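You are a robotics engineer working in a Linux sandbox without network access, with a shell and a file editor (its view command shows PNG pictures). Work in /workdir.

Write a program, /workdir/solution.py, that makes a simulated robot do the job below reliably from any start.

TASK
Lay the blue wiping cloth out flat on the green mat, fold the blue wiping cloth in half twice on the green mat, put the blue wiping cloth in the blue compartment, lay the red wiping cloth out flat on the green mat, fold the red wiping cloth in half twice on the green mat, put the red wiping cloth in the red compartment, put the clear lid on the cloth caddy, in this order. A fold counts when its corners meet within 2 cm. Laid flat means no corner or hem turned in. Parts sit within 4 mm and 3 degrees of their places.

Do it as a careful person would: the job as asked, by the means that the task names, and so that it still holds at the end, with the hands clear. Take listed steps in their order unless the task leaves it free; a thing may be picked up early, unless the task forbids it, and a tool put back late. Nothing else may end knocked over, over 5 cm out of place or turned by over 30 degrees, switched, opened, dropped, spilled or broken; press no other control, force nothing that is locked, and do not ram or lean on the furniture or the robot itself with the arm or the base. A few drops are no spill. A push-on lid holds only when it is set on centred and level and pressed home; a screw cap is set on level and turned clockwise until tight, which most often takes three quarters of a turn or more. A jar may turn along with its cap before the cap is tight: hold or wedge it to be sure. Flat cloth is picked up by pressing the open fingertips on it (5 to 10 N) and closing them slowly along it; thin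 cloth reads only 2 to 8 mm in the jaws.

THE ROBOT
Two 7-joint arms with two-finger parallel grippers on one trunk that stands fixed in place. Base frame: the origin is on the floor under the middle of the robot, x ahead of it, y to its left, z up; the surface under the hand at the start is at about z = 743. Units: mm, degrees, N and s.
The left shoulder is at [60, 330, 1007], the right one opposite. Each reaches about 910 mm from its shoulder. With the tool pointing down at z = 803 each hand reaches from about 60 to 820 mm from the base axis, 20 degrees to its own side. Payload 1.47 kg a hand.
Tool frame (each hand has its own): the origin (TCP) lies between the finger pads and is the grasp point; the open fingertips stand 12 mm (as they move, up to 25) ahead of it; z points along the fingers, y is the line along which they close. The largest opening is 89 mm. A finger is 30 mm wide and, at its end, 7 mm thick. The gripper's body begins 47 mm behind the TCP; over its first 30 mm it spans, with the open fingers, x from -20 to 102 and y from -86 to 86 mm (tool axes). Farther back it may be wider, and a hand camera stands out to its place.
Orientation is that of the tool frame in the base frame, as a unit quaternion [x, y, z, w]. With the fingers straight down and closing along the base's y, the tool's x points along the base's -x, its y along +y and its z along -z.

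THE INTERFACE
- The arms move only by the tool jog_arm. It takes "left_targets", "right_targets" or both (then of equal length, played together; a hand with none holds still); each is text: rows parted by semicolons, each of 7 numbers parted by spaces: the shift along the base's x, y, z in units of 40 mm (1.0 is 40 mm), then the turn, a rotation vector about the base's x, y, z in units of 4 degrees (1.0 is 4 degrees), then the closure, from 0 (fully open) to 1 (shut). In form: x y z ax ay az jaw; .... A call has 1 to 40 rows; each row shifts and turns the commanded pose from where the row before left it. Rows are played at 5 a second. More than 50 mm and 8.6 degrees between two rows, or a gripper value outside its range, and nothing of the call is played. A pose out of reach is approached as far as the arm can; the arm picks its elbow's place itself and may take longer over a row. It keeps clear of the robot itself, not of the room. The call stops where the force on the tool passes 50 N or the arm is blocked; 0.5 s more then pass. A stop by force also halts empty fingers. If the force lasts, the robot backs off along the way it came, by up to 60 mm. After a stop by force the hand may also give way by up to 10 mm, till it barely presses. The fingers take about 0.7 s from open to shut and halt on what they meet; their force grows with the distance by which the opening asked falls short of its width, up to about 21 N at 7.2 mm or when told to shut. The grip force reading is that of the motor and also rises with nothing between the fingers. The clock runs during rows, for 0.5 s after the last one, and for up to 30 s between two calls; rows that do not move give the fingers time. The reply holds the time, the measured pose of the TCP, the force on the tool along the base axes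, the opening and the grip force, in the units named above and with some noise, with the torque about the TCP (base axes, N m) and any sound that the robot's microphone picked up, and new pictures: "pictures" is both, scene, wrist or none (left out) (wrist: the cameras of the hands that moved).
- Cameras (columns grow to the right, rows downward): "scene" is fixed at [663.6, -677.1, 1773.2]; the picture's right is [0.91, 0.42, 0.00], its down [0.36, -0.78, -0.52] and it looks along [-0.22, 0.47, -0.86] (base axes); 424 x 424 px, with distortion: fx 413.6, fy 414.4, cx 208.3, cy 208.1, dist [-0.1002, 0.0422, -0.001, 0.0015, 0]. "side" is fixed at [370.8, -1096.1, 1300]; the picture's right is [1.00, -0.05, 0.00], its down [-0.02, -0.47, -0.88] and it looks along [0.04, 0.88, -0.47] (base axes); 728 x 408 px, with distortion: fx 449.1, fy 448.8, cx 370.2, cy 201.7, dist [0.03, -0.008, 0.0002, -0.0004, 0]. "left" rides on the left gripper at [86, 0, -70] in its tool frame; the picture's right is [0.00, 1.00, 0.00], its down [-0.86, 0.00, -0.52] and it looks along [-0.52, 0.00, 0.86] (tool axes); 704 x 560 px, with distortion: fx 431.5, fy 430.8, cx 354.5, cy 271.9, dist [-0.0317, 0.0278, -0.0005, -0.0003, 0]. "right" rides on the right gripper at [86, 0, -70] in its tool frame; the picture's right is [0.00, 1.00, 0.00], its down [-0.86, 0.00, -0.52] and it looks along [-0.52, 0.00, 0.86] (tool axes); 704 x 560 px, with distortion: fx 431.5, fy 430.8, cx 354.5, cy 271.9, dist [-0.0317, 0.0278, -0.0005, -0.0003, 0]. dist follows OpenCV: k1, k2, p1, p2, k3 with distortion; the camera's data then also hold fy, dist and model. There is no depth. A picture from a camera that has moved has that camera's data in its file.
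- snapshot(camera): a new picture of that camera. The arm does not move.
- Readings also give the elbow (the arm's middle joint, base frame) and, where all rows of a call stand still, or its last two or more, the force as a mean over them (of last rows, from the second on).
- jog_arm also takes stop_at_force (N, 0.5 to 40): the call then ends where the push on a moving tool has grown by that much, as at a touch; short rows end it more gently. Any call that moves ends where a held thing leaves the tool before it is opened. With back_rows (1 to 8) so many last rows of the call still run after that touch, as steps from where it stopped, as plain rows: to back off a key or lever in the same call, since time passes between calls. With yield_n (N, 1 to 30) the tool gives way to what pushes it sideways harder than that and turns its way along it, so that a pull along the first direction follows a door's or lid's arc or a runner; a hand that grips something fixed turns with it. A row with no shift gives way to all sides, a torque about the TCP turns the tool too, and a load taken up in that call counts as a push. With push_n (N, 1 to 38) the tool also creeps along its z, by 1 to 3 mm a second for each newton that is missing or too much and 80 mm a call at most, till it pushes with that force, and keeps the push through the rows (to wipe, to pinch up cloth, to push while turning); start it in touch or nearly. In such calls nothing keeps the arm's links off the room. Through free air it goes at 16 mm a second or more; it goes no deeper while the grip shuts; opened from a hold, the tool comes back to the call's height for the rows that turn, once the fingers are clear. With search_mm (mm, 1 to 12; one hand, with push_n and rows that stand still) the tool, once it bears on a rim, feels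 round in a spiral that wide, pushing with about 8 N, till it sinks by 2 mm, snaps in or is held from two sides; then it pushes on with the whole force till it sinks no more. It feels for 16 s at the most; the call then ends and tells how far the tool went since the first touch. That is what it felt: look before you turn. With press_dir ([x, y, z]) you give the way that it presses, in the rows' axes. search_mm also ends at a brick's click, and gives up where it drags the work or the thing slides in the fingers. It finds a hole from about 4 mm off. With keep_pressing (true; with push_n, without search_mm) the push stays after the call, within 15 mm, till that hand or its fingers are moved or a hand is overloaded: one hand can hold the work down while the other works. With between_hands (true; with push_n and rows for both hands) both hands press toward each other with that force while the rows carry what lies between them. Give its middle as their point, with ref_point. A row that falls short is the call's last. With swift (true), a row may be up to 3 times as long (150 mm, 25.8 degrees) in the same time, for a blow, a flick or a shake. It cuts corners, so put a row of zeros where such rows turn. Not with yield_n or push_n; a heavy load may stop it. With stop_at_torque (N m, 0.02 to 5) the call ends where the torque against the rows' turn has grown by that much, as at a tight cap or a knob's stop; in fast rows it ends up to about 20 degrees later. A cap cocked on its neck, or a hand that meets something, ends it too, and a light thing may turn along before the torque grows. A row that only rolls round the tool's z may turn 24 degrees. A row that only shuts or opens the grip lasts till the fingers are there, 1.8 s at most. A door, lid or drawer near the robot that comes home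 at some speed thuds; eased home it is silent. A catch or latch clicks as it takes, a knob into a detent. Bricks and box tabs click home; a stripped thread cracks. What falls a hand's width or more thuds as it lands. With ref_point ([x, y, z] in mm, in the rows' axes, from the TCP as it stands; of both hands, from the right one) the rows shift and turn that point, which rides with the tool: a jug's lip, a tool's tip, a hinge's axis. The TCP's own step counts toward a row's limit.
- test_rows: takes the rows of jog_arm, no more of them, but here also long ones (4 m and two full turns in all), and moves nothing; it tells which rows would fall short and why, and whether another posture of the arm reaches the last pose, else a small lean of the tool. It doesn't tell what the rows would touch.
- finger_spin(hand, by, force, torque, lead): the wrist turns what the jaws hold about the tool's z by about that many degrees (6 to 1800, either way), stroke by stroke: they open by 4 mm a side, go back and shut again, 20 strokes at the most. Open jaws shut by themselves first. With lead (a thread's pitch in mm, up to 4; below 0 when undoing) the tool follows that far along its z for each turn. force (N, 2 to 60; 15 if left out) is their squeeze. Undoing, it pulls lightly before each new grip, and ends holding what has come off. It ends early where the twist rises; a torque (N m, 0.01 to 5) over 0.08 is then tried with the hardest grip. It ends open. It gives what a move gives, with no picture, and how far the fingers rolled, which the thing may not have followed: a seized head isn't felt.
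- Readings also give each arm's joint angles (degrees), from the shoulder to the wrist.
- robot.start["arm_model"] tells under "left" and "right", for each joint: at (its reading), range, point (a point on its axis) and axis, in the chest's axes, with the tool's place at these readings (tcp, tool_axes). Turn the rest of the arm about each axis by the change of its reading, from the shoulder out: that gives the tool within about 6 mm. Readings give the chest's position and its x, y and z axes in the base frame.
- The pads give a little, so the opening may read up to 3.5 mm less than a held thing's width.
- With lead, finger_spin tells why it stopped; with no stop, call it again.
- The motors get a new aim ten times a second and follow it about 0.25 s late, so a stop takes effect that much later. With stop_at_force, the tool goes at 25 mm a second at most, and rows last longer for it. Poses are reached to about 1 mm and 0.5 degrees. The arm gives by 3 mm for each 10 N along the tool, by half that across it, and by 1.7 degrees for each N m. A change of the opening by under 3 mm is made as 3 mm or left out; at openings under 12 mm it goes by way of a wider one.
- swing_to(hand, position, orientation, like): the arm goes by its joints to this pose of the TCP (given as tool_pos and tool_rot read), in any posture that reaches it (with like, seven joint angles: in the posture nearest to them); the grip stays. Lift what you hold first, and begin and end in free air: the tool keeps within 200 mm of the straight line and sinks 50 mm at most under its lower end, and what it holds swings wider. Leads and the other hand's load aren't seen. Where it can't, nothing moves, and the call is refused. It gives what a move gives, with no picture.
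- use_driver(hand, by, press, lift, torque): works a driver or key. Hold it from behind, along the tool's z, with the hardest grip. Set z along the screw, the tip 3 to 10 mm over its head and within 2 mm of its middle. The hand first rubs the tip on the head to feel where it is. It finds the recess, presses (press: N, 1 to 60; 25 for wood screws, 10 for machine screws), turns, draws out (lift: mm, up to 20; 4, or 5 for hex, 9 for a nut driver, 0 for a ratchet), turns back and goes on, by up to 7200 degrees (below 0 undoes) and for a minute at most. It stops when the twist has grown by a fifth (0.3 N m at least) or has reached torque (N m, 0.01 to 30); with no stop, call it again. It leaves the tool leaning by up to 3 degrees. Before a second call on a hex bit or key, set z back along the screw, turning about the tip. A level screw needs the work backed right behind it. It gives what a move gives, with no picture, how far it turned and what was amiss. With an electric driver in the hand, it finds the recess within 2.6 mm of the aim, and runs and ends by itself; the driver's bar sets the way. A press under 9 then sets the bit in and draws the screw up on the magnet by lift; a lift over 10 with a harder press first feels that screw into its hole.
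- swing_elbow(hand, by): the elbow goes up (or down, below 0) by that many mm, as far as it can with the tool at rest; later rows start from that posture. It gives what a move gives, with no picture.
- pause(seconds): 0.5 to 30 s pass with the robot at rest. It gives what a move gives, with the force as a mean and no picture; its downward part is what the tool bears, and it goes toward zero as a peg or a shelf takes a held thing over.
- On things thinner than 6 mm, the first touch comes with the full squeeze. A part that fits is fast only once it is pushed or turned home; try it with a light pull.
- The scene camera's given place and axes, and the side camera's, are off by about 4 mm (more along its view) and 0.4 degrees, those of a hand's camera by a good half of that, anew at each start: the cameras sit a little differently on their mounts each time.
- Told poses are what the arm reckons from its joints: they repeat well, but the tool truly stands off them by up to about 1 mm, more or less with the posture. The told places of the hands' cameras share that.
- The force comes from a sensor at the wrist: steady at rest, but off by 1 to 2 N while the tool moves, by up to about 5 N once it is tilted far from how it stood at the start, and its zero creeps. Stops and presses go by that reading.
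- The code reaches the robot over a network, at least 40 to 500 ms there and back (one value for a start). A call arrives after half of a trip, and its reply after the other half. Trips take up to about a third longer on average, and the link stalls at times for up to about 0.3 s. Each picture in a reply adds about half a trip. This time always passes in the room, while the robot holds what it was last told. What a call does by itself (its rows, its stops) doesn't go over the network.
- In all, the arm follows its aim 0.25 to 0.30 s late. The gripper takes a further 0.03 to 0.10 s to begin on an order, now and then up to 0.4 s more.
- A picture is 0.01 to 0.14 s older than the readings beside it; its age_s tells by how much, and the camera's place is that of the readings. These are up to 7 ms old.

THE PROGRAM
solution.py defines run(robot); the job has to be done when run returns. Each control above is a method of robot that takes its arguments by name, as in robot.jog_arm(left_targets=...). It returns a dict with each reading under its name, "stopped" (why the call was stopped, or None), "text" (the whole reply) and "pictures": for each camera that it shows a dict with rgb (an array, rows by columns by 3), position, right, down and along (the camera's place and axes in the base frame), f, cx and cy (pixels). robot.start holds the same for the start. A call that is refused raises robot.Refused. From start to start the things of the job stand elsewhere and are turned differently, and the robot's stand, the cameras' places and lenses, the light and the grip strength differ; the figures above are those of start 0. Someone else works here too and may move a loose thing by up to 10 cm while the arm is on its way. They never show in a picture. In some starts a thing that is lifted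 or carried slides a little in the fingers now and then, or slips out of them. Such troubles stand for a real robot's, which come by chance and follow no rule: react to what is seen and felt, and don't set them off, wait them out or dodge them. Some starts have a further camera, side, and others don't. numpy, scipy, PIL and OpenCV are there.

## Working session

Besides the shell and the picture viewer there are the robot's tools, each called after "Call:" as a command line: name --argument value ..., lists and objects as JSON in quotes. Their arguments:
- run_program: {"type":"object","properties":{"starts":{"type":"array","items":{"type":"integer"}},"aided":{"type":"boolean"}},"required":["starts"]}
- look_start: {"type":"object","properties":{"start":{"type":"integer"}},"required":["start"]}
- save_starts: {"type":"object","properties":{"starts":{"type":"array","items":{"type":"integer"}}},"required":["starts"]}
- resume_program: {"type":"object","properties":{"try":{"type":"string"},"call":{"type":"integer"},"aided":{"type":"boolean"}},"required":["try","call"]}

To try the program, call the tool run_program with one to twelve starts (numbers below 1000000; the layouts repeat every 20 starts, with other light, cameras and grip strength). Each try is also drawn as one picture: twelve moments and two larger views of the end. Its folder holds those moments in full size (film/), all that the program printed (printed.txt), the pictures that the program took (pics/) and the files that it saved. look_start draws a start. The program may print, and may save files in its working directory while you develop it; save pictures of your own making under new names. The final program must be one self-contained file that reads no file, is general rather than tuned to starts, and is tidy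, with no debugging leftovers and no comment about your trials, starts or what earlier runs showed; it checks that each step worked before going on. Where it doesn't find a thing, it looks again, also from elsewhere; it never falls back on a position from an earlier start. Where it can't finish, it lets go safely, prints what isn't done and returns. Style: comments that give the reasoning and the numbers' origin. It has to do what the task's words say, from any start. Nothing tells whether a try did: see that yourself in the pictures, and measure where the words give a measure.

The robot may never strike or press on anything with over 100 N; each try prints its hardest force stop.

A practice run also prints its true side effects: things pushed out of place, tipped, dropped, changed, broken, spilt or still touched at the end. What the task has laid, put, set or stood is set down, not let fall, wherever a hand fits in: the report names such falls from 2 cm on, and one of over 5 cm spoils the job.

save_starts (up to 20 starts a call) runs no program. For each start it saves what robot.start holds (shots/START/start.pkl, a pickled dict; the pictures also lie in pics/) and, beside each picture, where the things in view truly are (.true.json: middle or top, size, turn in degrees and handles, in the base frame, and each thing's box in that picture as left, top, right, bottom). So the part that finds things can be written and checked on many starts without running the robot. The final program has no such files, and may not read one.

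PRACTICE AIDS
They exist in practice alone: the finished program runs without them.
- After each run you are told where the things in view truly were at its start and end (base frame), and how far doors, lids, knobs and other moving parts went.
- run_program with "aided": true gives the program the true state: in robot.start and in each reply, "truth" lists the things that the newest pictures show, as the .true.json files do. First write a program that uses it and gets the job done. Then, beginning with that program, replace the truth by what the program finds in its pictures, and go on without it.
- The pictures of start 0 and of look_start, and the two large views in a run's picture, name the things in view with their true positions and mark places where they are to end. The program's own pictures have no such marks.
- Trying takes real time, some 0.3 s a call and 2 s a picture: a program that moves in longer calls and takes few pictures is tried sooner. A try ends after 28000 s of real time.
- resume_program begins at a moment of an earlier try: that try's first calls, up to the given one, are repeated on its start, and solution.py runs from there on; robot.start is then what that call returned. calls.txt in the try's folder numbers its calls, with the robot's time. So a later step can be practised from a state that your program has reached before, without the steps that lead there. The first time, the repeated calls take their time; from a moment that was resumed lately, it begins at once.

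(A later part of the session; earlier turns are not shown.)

```bash
cd /workdir; sed -n 268,335p src/d_job.py; cat dev/t10.py dev/log.py
```

```text
        span = length((arms.pose["left"] - arms.pose["right"])[:2]) - 1
        # The pinch takes up 18 mm on its inner side.
        self.lay_pair(way, ramp(SIDE - 18 - inset[1], 14), span, step=V["hstep"], back=V["back"])
        hands.spread(HANDS, (way, 0))
        self.hem = (self.hint[0] + [45 * way, 0], repeats + 1)

    def on_mat(self, cloth):
        return bool((abs(cloth.outline - self.mat) < self.mat_size / 2 + 3).all())

    def is_open(self, cloth):
        return cloth.whole and self.on_mat(cloth) and cloth.area > OPEN and abs(cloth.box()[1][1]) < 0.3

    def is_flat(self, cloth):
        """Nothing turned in; and so little slack or shear that the first fold will meet.

        Creases that no lay takes out shorten a side for good, so each lay that leaves it
        as it was makes the check a little milder.
        """
        if not self.is_open(cloth):
            return False
        sides, (cut, dent), mild = cloth.sides(), cloth.flaws(), self.near_misses
        return (cut < min(9 + mild, 15) and dent < min(14 + mild, 20) and sides.max() > SIDE - 10 - mild
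                and np.ptp(sides) < 9 + 2 * mild and abs(cloth.skew()) < 8 + 3 * mild)

    def flatten(self, colour, cloth, folds):
        """One step toward a flat cloth: lay it by a hem, or unfurl it if none shows or that does not help."""
        # Of a failed first fold the near side is a hem; the far one only looks like one.
        # Over a second layer the pinch is light and farther in, where it takes the top one alone.
        ways, inset, press = ((-1,), (34, 44), 3.0) if folds else ((1, -1), (22, 30), 5.0)
        holds = self.hem_holds(cloth, ways, inset) if folds < 2 else None
        self.misses = self.misses + 1 if cloth.area < OPEN else 0
        self.near_misses += self.is_open(cloth)
        if folds > 1:
            self.hint = (cloth.square()[0], 0.05)  # where a packet has its own corners
        if holds is None or self.misses > 2:
            self.misses, self.hem = 0, (np.zeros(2), 0)
            self.unfurl(colour, cloth)
        else:
            self.places[colour] = self.middle
            self.lay_by_hem(*holds, inset, press)

    # ---- folding

    def fold_first(self, cloth):
        """Lift the cloth along its middle line, so that the halves hang together, and lay it down."""
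        hands, ends = self.hands, cloth.square()
        left, right = (ends[0] + ends[1]) / 2, (ends[2] + ends[3]) / 2
        line = unit(right - left)
        left, right = (cloth.halfway(p, line) for p in (left + 23 * line, right - 23 * line))
        line = unit(right - left)
        hands.pinch({"left": (left, yaw_along("left", line)), "right": (right, yaw_along("right", line))}, press=7.0)
        hands.check_holds(HANDS)
        points = ramp(SIDE / 2 - 10, 10, 3.0)
        end = np.clip(500, self.mat[0] - 25, self.mat[0] + 55)
        hands.carry_pair(np.array([end - points[-1][0], self.middle[1]]), MAT_Z + points[0][1] + CLEAR,
                         length(right - left) + 3, lean=35.0)
        hands.lay(HANDS, (1, 0), points, land=9.0, step=24.0, back=0.0)
        hands.slip_off(HANDS, (1, 0))
        return np.array([end - 50, self.middle[1]])

    def fold_second(self, strip):
        """Turn the strip's right end over onto its left end, which stays where it lies.

        Only a scoop takes both layers. It leaves a kink that makes the last 15 mm stand up,
        so that end is ironed afterward.
        """
        arms, hands, ends = self.arms, self.hands, strip.square()
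        first, last = unit(ends[2] - ends[3]), unit(ends[1] - ends[0])
# batch harness: real loop, truth gates, every step recorded
LOG['arms'] = None
_fc = Job.find_cloth
def find_cloth(self, *a, **k):
    c = _fc(self, *a, **k); LOG['seenpic'] = LOG['n']
    if LOG.get('pending'):
        kind, d = LOG.pop('pending'); rec(kind, pic=LOG['n'], colour=LOG['colour'], **d)
        if kind in ('f2', 'shear'): print('R', kind, d['v'], '%.0f' % spread(self.arms), layers(self.arms) if own(self.arms) is not None else '')
        if kind == 'f1': print('R', kind, d['v'], [ints(q) for q in pairs(self.arms)])
        if kind == 'hem': print('R', kind, d['v'], 'way', d['way'], d['before']['open'], '->', d['after']['open'], 'flat' if self.is_flat(c) else '')
    return c
Job.find_cloth = find_cloth
def stepped(name, kind, **choices):
    f = getattr(Job, name)
    def g(self, *a):
        v = vary(**choices); REC.clear(); snap(self.arms, 'before'); n = LOG['seenpic']
        r = f(self, *a); snap(self.arms, 'after')
        LOG['pending'] = kind, dict(V=dict(V), v=v, pic0=n, way=a[1] if kind == 'hem' else 0, **REC)
        return r
    setattr(Job, name, g)
stepped('lay_by_hem', 'hem', back=[0, 8])
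stepped('fold_first', 'f1')
stepped('fold_second', 'f2', lean=[10, 30], zb=[9, 14], up=[0, 12], w=[50, 58])
stepped('square_up', 'shear', sopen=[80, 0], sx=[8, 12], sy=[-10, -16])
stepped('unfurl', 'unfurl')
traced(Job, 'square_up')
_strip, _packet = Job.is_strip, Job.is_packet
Job.is_strip = lambda s, c: _strip(s, c) and max(map(length, pairs(s.arms)), default=0) < 26
Job.is_packet = lambda s, c: c.whole and (abs(c.box()[2] - SEEN / 2) < 45).all() and spread(s.arms) < 70
_tp = Job.take_packet
def take_packet(self, packet):
    REC.clear(); REC['v'] = vary(deep=[36, 42], spress=[4, 7], bite=[0, 1]); snap(self.arms, 'before'); REC['pic0'] = LOG['seenpic']
    print('     take', REC['v'])
    try: return _tp(self, packet)
    except Trouble:
        LOG['scoops'] = LOG.get('scoops', 0) + 1
        if LOG['scoops'] > 4: raise Late
        raise
    finally: snap(self.arms, 'hang')
Job.take_packet = take_packet
def is_stowed(self, colour, centre, axis, before):
    n = LOG['n']; self.look("right", centre, 330.0); snap(self.arms, 'after')
    rec('stow', V=V, picb=n, pic=LOG['n'], centre=centre, axis=axis, colour=colour, **REC)
    print('R stow', '%.0f' % spread(self.arms), layers(self.arms), ints(own(self.arms).mean(0)[:2] - centre), ints(np.array(_cloth(self.arms)['centre'][:2]) - centre))
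    LOG['stows'] = LOG.get('stows', 0) + 1
    return colour == 'blue'
Job.is_stowed = is_stowed
_bc = Job.begin_cloth
def begin_cloth(self):
    _bc(self); self.near_misses = 2
Job.begin_cloth = begin_cloth
def run(robot):
    job = Job(robot); arms = LOG['arms'] = job.arms; random.seed(os.urandom(8)); print(os.getcwd())
    LOG['cap'] = 3000
    try:
        job.find_mat(); print('mat', job.mat.round(1), _thing(arms, 'green mat')['top'], arms.camera_error)
        for c in ('blue', 'red'):
            LOG['colour'] = c; job.put_away(c)
    except Late: print('LATE')
    except Exception: fail()
    print('real %.0f' % (time.time() - LOG['t0']))


# ---- dev logging (not part of the final program)
import pickle, time, traceback, builtins
def print(*a, **k):
    with open('log.txt', 'a') as f: builtins.print(*a, **k, file=f)
LOG = dict(n=0, t0=time.time(), colour='blue', pinch=None, F=None, seenpic=0)
def _thing(arms, name):
    return next((t for t in (arms.reading.get('truth') or []) if t['name'] == name), None)
def _cloth(arms):
    return _thing(arms, LOG['colour'] + ' wiping cloth')
def say(arms, *a):
    t = _cloth(arms)
    print('%3.0fs' % arms.reading['time_s'], *a, *([] if t is None or 'own_corners' not in t else [' '.join('%d,%d,%d' % (k[0], k[1], k[2] - 743) for k in t['own_corners']), t.get('lies_open')]))
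_picture = Arms.picture
def picture(self, camera):
    shot = _picture(self, camera); LOG['n'] += 1
    pickle.dump((shot, _cloth(self), {h: self.tip(h) for h in HANDS}, LOG['colour'], self.reading.get('truth')), open('k_%02d.pkl' % LOG['n'], 'wb'))
    say(self, 'pic', LOG['n'], camera)
    return shot
Arms.picture = picture
_pinch = Handling.pinch
def pinch(self, holds, *a, **k):
    LOG['pinch'] = holds
    pickle.dump(holds, open('p_%02d.pkl' % LOG['n'], 'wb'))
    try: _pinch(self, holds, *a, **k)
    finally: print('     pinch', *['%s %s y%.0f w%.1f' % (h[0], np.round(v[0]).astype(int).tolist(), v[1], self.arms.width(h)) for h, v in holds.items()], 'F', LOG.get('F'))
Handling.pinch = pinch
_touch = Handling.touch
def touch(self, holds, *a, **k):
    r = _touch(self, holds, *a, **k); LOG['F'] = [(float(self.arms.force(h)[2]), round(float(self.arms.tip(h)[2]) - 743, 1)) for h in holds]; return r
Handling.touch = touch

def fail():
    print(''.join(traceback.format_exc().splitlines(True)[-4:]), end='')

_init = Arms.__init__
def init(self, robot):
    class R:
        def __getattr__(_, name):
            f = getattr(robot, name)
            if name not in ('jog_arm', 'swing_elbow'): return f
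            def g(**k):
                t = time.time(); r = f(**k)
                open('times.txt', 'a').write('%s %.1f sim %.1f real %.1f %s\n' % (name, r['time_s'], r['time_s'] - self.reading['time_s'], time.time() - t, r['stopped'] or ''))
                return r
            return g
    _init(self, R())
Arms.__init__ = init
print('clock', time.strftime('%H:%M:%S'))

def shape(tag, cloth):
    q = cloth.square()
    print('     %s box %s area %.3f short %s' % (tag, cloth.box()[2].round(), cloth.area / SIDE ** 2, [int(np.linalg.norm(cloth.outline - k, axis=1).min()) for k in q]))

import os, random, itertools
def own(arms):
    t = _cloth(arms)
    return None if t is None or 'own_corners' not in t else np.array(t['own_corners'], float)
def pairs(arms):
    "lower minus upper, for the best pairing"
    k = own(arms)
    if k is None: return []
    best = min((((0, 1), (2, 3)), ((0, 3), (1, 2))), key=lambda q: sum(length(k[a] - k[b]) for a, b in q))
    best = sorted(best, key=lambda ab: -k[list(ab), 1].mean())
    return [(k[a] - k[b]) * (1 if k[a][2] < k[b][2] else -1) for a, b in best]
def spread(arms):
    k = own(arms)
    return 999 if k is None else max(length(a - b) for a, b in itertools.combinations(k, 2))
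def meas(c):
    s, (cut, dent) = c.sides(), c.flaws()
    return 'sides %s cut %.0f dent %.0f skew %.0f area %.3f at %s %+.0f' % (s.round().astype(int).tolist(), cut, dent, c.skew(), c.area / SEEN ** 2, c.centre.round().astype(int).tolist(), np.degrees(np.arcsin(c.box()[1][1])))
def traced(cls, name, after=None):
    f = getattr(cls, name)
    def g(self, *a, **k):
        if after is None: say(self.arms, '>>', name)
        r = f(self, *a, **k)
        if after: after(self, name, r)
        return r
    setattr(cls, name, g)
for n in ('unfurl', 'fold_first', 'fold_second', 'carry_in', 'take_back', 'recover'): traced(Job, n)
traced(Job, 'find_cloth', lambda s, n, r: print('     seen', meas(r)))
traced(Job, 'lay_by_hem', lambda s, n, r: say(s.arms, '<< lay_by_hem'))
traced(Job, 'hem_holds', lambda s, n, r: print('     hem way', r and r[1:]))
def _tips(s): return ' '.join('%s(%d,%d,%d)w%.1f' % (h[0], *(s.arms.tip(h) - [0, 0, 743]), s.arms.width(h)) for h in HANDS if s.arms.pose[h][6] == 0)
_lay = Handling.lay
def lay(self, *a, **k):
    say(self.arms, '   hang', _tips(self)); _lay(self, *a, **k); say(self.arms, '   laid', _tips(self))
Handling.lay = lay
_move = Arms.move
class Late(BaseException): pass
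def move(self, ways, *a, **k):
    if time.time() - LOG['t0'] > LOG.get('cap', 1e9): raise Late
    try: return _move(self, ways, *a, **k)
    except FellShort:
        print('SHORT', {h: (ints(np.atleast_2d(w)[-1]), ints(self.pose[h]), ints(self.reading[h + '_joint angles'])) for h, w in ways.items()}, [ints(self.reading[h + '_elbow']) for h in HANDS]); raise
Arms.move = move
def vary(**choices):
    V.update({k: random.choice(v) for k, v in choices.items()})
    return ' '.join('%s=%g' % (k, V[k]) for k in choices)
def ints(v): return np.round(v).astype(int).tolist()

import json
REC = {}
def rec(kind, **k):
    with open('rec.jsonl', 'a') as f: f.write(json.dumps(dict(kind=kind, **k), default=lambda o: np.round(o, 1).tolist()) + '\n')
def snap(arms, tag):
    REC[tag] = dict(k=own(arms), tips={h: [*arms.tip(h), arms.width(h)] for h in HANDS if arms.pose[h][6] == 0}, t=arms.reading['time_s'], open=(_cloth(arms) or {}).get('lies_open'))
def lay(self, hands, way, points, **k):
    arms = self.arms
    say(arms, '   hang', _tips(self)); snap(arms, 'hang'); REC['pinch'] = LOG['pinch']; REC['F'] = LOG['F']
    _lay(self, hands, way, points, **k); say(arms, '   laid', _tips(self)); snap(arms, 'laid')
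Handling.lay = lay

def layers(arms):
    "corners by rising height, about their mean"
    k = own(arms); k = k[np.argsort(k[:, 2], kind='stable')]
    return ints(k - k.mean(0))
```

```bash
cd /workdir; cat src/a_motion.py
```

```text
"""Lay out, fold twice and stow two wiping cloths, then put the lid on their caddy.

Units are mm, degrees and N, in the base frame. A pose is
[x, y, z of the shut fingertips, yaw, pitch, roll, opening].
"""
import cv2
import numpy as np
from scipy.ndimage import map_coordinates
from scipy.spatial.transform import Rotation

HANDS = ("left", "right")
OTHER = {"left": "right", "right": "left"}
OUTWARD = {"left": 1.0, "right": -1.0}
MAT_Z = 743.0       # top of the mat, as the task gives it
TABLE_Z = 740.0     # the mat is 3 mm thick
TRAVEL_Z = 840.0    # clears the caddy's rim (50 mm) and a crumpled cloth (60 mm)
TIP = 24.5          # shut fingertips ahead of the TCP
CAMERA = np.array([86.0, 0.0, -70.0 - TIP])  # hand camera from the fingertips, tool axes
LOOK_PITCH = 31.2   # the camera leans by this much, so this pitch points it straight down
REACH = 632.0       # shoulder to wrist: the links add up to 649, less a margin
GIVE = 0.33         # mm that the arm gives along the tool for each N
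# Yaws that joint 7 allows (its range is 350 degrees, the middle is not at yaw 0).
YAW_RANGE = {"left": (-15.0, 300.0), "right": (-300.0, 15.0)}
# Side by side the hands point their cameras the same way: facing cameras would meet.
PAIR_YAW = {"left": 90.0, "right": -270.0}
# Joint angles of either arm with its elbow up, well inside all limits (the arms are mirror images).
EASY_POSTURE = [45.0, -40.0, -35.0, 138.0, -22.0, 78.0, -158.0]


class Trouble(Exception):
    """A step did not work; the caller lets go, looks again and starts it anew."""


class FellShort(Trouble):
    """An arm met a joint's limit or its own body."""


# ---------------------------------------------------------------- geometry

def unit(v):
    v = np.asarray(v, float)
    return v / max(np.linalg.norm(v), 1e-9)


def length(v):
    return float(np.linalg.norm(v))


def across(v):
    """v turned by 90 degrees in the table's plane."""
    return np.array([-v[1], v[0]])


def heading(turn):
    return np.array([np.cos(np.radians(turn)), np.sin(np.radians(turn))])


def pose(xy, z, yaw, opening=0.0, pitch=0.0):
    return np.array([xy[0], xy[1], z, yaw, pitch, 0.0, opening], float)


def changed(p, by=(0, 0, 0), **fields):
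    p = np.array(p, float)
    for name, value in fields.items():
        p[("x", "y", "z", "yaw", "pitch", "roll", "opening").index(name)] = value
    p[:3] += by
    return p


FINGERS_DOWN = np.diag([-1.0, 1.0, -1.0])


def orientation(yaw, pitch, roll):
    """The roll is about a level line and the pitch about the jaws' own axis, so a held ridge stays level."""
    return FINGERS_DOWN @ Rotation.from_euler("ZXY", [-yaw, roll, pitch], degrees=True).as_matrix()


def yaw_for(hand, ridge, near):
    """The yaw next to `near` that lays the fingers' width along the line `ridge`."""
    low, high = YAW_RANGE[hand]
    yaws = np.degrees(np.arctan2(ridge[1], ridge[0])) + 180.0 * np.arange(-3, 4)
    yaws = yaws[(yaws >= low) & (yaws <= high)]
    return float(yaws[np.argmin(abs(yaws - near))])


def tip_shortfall(opening):
    """How far open fingertips stand behind shut ones: they swing on 55 mm links."""
    return TIP + 30.0 - np.sqrt(55.0 ** 2 - (opening / 2 - 9.0) ** 2)


def hand_balls(tcp, axes, opening):
    """The hand as balls (centres, radii): fingers, body, camera, its strut, box, wrist."""
    half = opening / 2
    balls = np.array([
        [0, half + 6, 5, 19], [0, -half - 6, 5, 19], [0, half + 22, -40, 22],
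        [0, -half - 22, -40, 22], [0, 22, -70, 40], [0, -22, -70, 40], [0, 0, -125, 52],
        [88, 0, -78, 22], [58, 0, -105, 14], [-48, 0, -95, 27], [0, 0, -185, 46],
        [0, 0, -245, 52], [0, 0, -280, 52]], float)
    return tcp + balls[:, :3] @ axes.T, balls[:, 3]


# ---------------------------------------------------------------- motion

class Arms:
    """Turns poses into jog rows and keeps the two hands off each other."""

    def __init__(self, robot):
        self.robot = robot
        self.reading = dict(robot.start)
        self.shoulder = {h: np.array([60.0, 330.0 * s, 1007.0]) for h, s in zip(HANDS, (1, -1))}
        self.pose, self.aim = {}, {}
        self.camera_error = {h: np.zeros(2) for h in HANDS}  # along the picture's right and down
        for hand in HANDS:
            width = self.width(hand)
            self.pose[hand] = pose((0, 0), 0, 0, width if width > 12 else 0.0)
            self.resync(hand)

    def width(self, hand):
        return self.reading[hand + "_grip_width"]

    def force(self, hand):
        return np.array(self.reading[hand + "_contact_force"], float)

    def axes(self, hand):
        return Rotation.from_quat(self.reading[hand + "_tool_rot"]).as_matrix()

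    def tip(self, hand):
        return np.array(self.reading[hand + "_tool_pos"]) + TIP * self.axes(hand)[:, 2]

    def resync(self, hand):
        """After a stop the rows go on from where the hand is, not from where it was sent."""
        axes, force, p = self.axes(hand), self.force(hand), self.pose[hand]
        p[:3] = self.tip(hand) - GIVE / 2 * (force + axes[:, 2] * (force @ axes[:, 2]))
        turn, p[5], p[4] = Rotation.from_matrix(FINGERS_DOWN @ axes).as_euler("ZXY", degrees=True)
        # Joint 7 reads about -135 at yaw 0; that tells which full turn the yaw is in.
        rough = OUTWARD[hand] * (self.reading[hand + "_joint angles"][6] + 135.0)
        p[3] = rough + (-turn - rough + 180) % 360 - 180
        self.aim[hand] = (p[:3] - TIP * axes[:, 2], axes)

    def stretch_of(self, hand, tip, axes):
        """Shoulder to wrist. The wrist lies 247 behind the TCP and 76 off the tool's axis."""
        v = self.shoulder[hand] - (tip - (TIP + 247.0) * axes[:, 2])
        along = v @ axes[:, 2]
        return np.hypot(along, np.sqrt(max(v @ v - along ** 2, 0.0)) - 76.0)

    def reaches(self, hand, xy):
        """Whether the hand gets to the table there with its fingers straight down."""
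        away = length(np.asarray(xy) - self.shoulder[hand][:2])
        return away > 170 and self.stretch_of(hand, np.array([*xy, MAT_Z]), FINGERS_DOWN) <= REACH

    def frame(self, hand, p):
        """TCP and axes of a pose. Beyond the reach, the fingers lean outward to get there."""
        axes = orientation(*p[3:6])
        if self.stretch_of(hand, p[:3], axes) > REACH:
            hinge = np.cross(unit([*(p[:2] - self.shoulder[hand][:2]), 0]), [0, 0, 1])
            low, high = 0.0, np.radians(50)
            for _ in range(9):
                lean = (low + high) / 2
                leant = Rotation.from_rotvec(hinge * lean).as_matrix() @ axes
                low, high = (lean, high) if self.stretch_of(hand, p[:3], leant) > REACH else (low, lean)
            axes = leant
        return p[:3] - TIP * axes[:, 2], axes

    def dip(self, hand, p):
        """How far the lowest corner of leaning fingertips (30 by 5 mm) lies under their middle."""
        return float(abs(self.frame(hand, p)[1][2, :2]) @ [15, p[6] / 2 + 5])

    def gap(self, poses):
        """Free space between the hands; a hand that is not named stays where it is."""
        both = {**self.pose, **poses}
        (a, ra), (b, rb) = (hand_balls(*self.frame(h, both[h]), both[h][6]) for h in HANDS)
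        return float((np.linalg.norm(a[:, None] - b, axis=2) - ra[:, None] - rb).min())

    def plan(self, ways, step, hold):
        """Rows (one pose for each hand) through the waypoints, `step` mm apart at most."""
        ways = {h: np.atleast_2d(np.array(w, float)) for h, w in ways.items()}
        rows, at = [], {h: self.pose[h] for h in ways}
        for i in range(max(map(len, ways.values()))):
            to = {h: w[min(i, len(w) - 1)] for h, w in ways.items()}
            count = 1
            for h in ways:
                lean = [Rotation.from_matrix(self.frame(h, p)[1] @ orientation(*p[3:6]).T)
                        for p in (at[h], to[h])]
                turn = length((to[h] - at[h])[3:6]) + 1.5 * np.degrees((lean[0] * lean[1].inv()).magnitude())
                # A row may be 50 mm and 8.6 degrees long.
                count = max(count, length((to[h] - at[h])[:3]) / step, turn / 8.0)
            count = int(np.ceil(count - 1e-6))
            rows += [{h: at[h] + (to[h] - at[h]) * k / count for h in ways} for k in range(1, count + 1)]
            at = to
        return rows + [at] * hold

    def is_clear(self, rows):
        limit = min(6.0, self.gap({}) - 1.0)
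        return all(self.gap(row) >= limit for row in rows)

    def jog_rows(self, rows):
        """Rows as numbers for jog_arm, with the frames they lead to; long ones are split."""
        out, aim = [], dict(self.aim)
        for row in rows:
            goal = {h: self.frame(h, p) for h, p in row.items()}
            steps = {h: (tcp - aim[h][0], Rotation.from_matrix(axes @ aim[h][1].T).as_rotvec(degrees=True))
                     for h, (tcp, axes) in goal.items()}
            parts = int(max(max(length(s) / 49.5, length(t) / 8.5) for s, t in steps.values())) + 1
            numbers = {h: [*(s / 40 / parts), *(t / 4 / parts), np.clip(1 - row[h][6] / 89, 0, 1)]
                       for h, (s, t) in steps.items()}
            for k in range(1, parts + 1):
                frames = {h: (aim[h][0] + s * k / parts,
                              Rotation.from_rotvec(t * k / parts, degrees=True).as_matrix() @ aim[h][1])
                          for h, (s, t) in steps.items()}
                out.append((row, numbers, frames))
            aim.update(goal)
        return out

    def move(self, ways, step=44.0, hold=0, **options):
        """Play the waypoints of one hand or both. Returns whether a touch ended the call."""
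        rows = self.plan(ways, step, hold)
        if not self.is_clear(rows):
            raise Trouble("the hands would touch each other")
        rows = self.jog_rows(rows)
        for first in range(0, len(rows), 40):
            part = rows[first:first + 40]
            targets = {h + "_targets": ";".join(" ".join("%.5f" % v for v in numbers[h])
                                                for _, numbers, _ in part) for h in ways}
            reply = self.robot.jog_arm(**targets, **options)
            self.reading.update(reply)
            astray = False
            for h in ways:
                self.pose[h], self.aim[h] = part[-1][0][h].copy(), part[-1][2][h]
                turned = np.degrees(Rotation.from_matrix(self.axes(h) @ self.aim[h][1].T).magnitude())
                off = length(self.tip(h) - self.pose[h][:3]) - GIVE * length(self.force(h))
                if reply["stopped"] or off > 6 or turned > 4 or "push_n" in options:
                    self.resync(h)
                    astray = astray or off > 15 or turned > 20
            if reply["stopped"] and "stop_at_force" in options:
                return True
            if reply["stopped"]:
                raise Trouble(reply["stopped"])
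            if astray:
                raise FellShort("an arm fell short of its way")
        return False

    def shift(self, hands, by=(0, 0, 0), step=44.0, hold=0, **fields):
        self.move({h: changed(self.pose[h], by, **fields) for h in hands}, step, hold)

    def spin(self, hand, yaw):
        """Turn an empty upright hand on the spot: rows that only roll may be 24 degrees."""
        p = self.pose[hand]
        count = int(abs(yaw - p[3]) / 23) + 1
        rows = [{hand: changed(p, yaw=y)} for y in np.linspace(p[3], yaw, count + 1)[1:]]
        upright = self.aim[hand][1][2, 2] < -0.9999 and self.frame(hand, p)[1][2, 2] < -0.9999
        if upright and self.is_clear(rows):
            row = "0 0 0 0 0 %.5f %.5f" % ((yaw - p[3]) / count / 4, np.clip(1 - p[6] / 89, 0, 1))
            turn = Rotation.from_euler("z", yaw - p[3], degrees=True).as_matrix()
            self.reading.update(self.robot.jog_arm(**{hand + "_targets": ";".join([row] * count)}))
            self.pose[hand], self.aim[hand] = rows[-1][hand], (self.aim[hand][0], turn @ self.aim[hand][1])
            if self.reading["stopped"] or length(self.axes(hand) - self.aim[hand][1]) > 0.1:
                self.resync(hand)

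    def raise_elbows(self, hands=HANDS):
        """To spare a far turned wrist an arm drops its elbow inward, into the other arm's way."""
        for hand in hands:
            self.reading.update(self.robot.swing_elbow(hand=hand, by=250.0))

    def wound_up(self, hand):
        """Whether the arm has drifted toward the limits of its shoulder, upper arm, forearm or wrist."""
        joints = self.reading[hand + "_joint angles"]
        return abs(joints[0]) > 152 or abs(joints[2]) > 163 or abs(joints[4]) > 100 or joints[5] < 0

    def unwind(self, hand):
        """Swing a hand to its own side, into an easy posture, and no lower than it is."""
        if self.pose[hand][2] < 940:
            self.shift([hand], z=950.0)
        place = [380.0, 330.0 * OUTWARD[hand], max(1010.0, float(self.pose[hand][2]) + TIP)]
        try:
            self.reading.update(self.robot.swing_to(
                hand=hand, position=place, orientation=[0.0, 1.0, 0.0, 0.0], like=EASY_POSTURE))
        except self.robot.Refused:
            self.raise_elbows([hand])
        self.resync(hand)

    def travel(self, goals):
        """Take empty hands to their goals; an arm that falls short tries on in another posture."""
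        for attempt in range(3):
            # The upper hand goes first: it is in the other's way up.
            for h in sorted(goals, key=lambda h: -self.pose[h][2]):
                if attempt == 2 or self.wound_up(h):
                    self.unwind(h)
            try:
                return self.travel_once(goals)
            except FellShort:
                if attempt == 2:
                    raise
                self.raise_elbows()

    def travel_once(self, goals):
        """Go over everything on the table, or straight if the goal is close by."""
        low = [h for h in goals if self.pose[h][2] < TRAVEL_Z - 15]
        if low and any(abs(goals[h][3] - self.pose[h][3]) > 110 for h in low):
            self.shift(low, z=TRAVEL_Z)
        for h, goal in goals.items():
            if abs(goal[3] - self.pose[h][3]) > 110:
                self.spin(h, goal[3])

        def way(h):
            here, goal = self.pose[h], goals[h]
            if length((goal - here)[:4]) < 25:
                return [goal]
            points = [changed(here, z=TRAVEL_Z)] if here[2] < TRAVEL_Z - 15 else []
            return points + ([changed(goal, z=TRAVEL_Z)] if goal[2] < TRAVEL_Z - 15 else []) + [goal]

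        def is_free(first):
            rows = self.plan({first: way(first)}, 46.0, 0)
            return self.is_clear(rows + [{**rows[-1], **row} for row in self.plan({OTHER[first]: way(OTHER[first])}, 46.0, 0)])

        if len(goals) == 1 or self.is_clear(self.plan({h: way(h) for h in goals}, 46.0, 0)):
            self.move({h: way(h) for h in goals}, 46.0)
            return
        # One after the other. The hand that is nearer to its goal begins, or the other arm would get under it.
        for h in sorted(goals, key=lambda h: (not is_free(h), length((goals[h] - self.pose[h])[:2]))):
            self.move({h: way(h)}, 46.0)

    def picture(self, camera):
        reply = self.robot.snapshot(camera=camera)
        self.reading.update(reply)
        shot = dict(reply["pictures"][camera])
        if camera in HANDS:
            shot["hand"] = (self.tip(camera), self.axes(camera), self.width(camera))
            shot["position"] = shot["position"] - self.camera_error[camera] @ [shot["right"], shot["down"]]
        return shot


def look_pose(xy, height, yaw):
    """Puts the hand's camera `height` over xy, looking straight down past open fingers."""
    # The fingers stand in one side of the picture; the shift moves xy away from them.
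    xy = np.asarray(xy) + 0.09 * height * np.array([np.cos(np.radians(yaw)), np.sin(np.radians(yaw))])
    tip = np.array([*xy, MAT_Z + height]) - orientation(yaw, LOOK_PITCH, 0) @ CAMERA
    return pose(tip, tip[2], yaw, 89.0, LOOK_PITCH)
```

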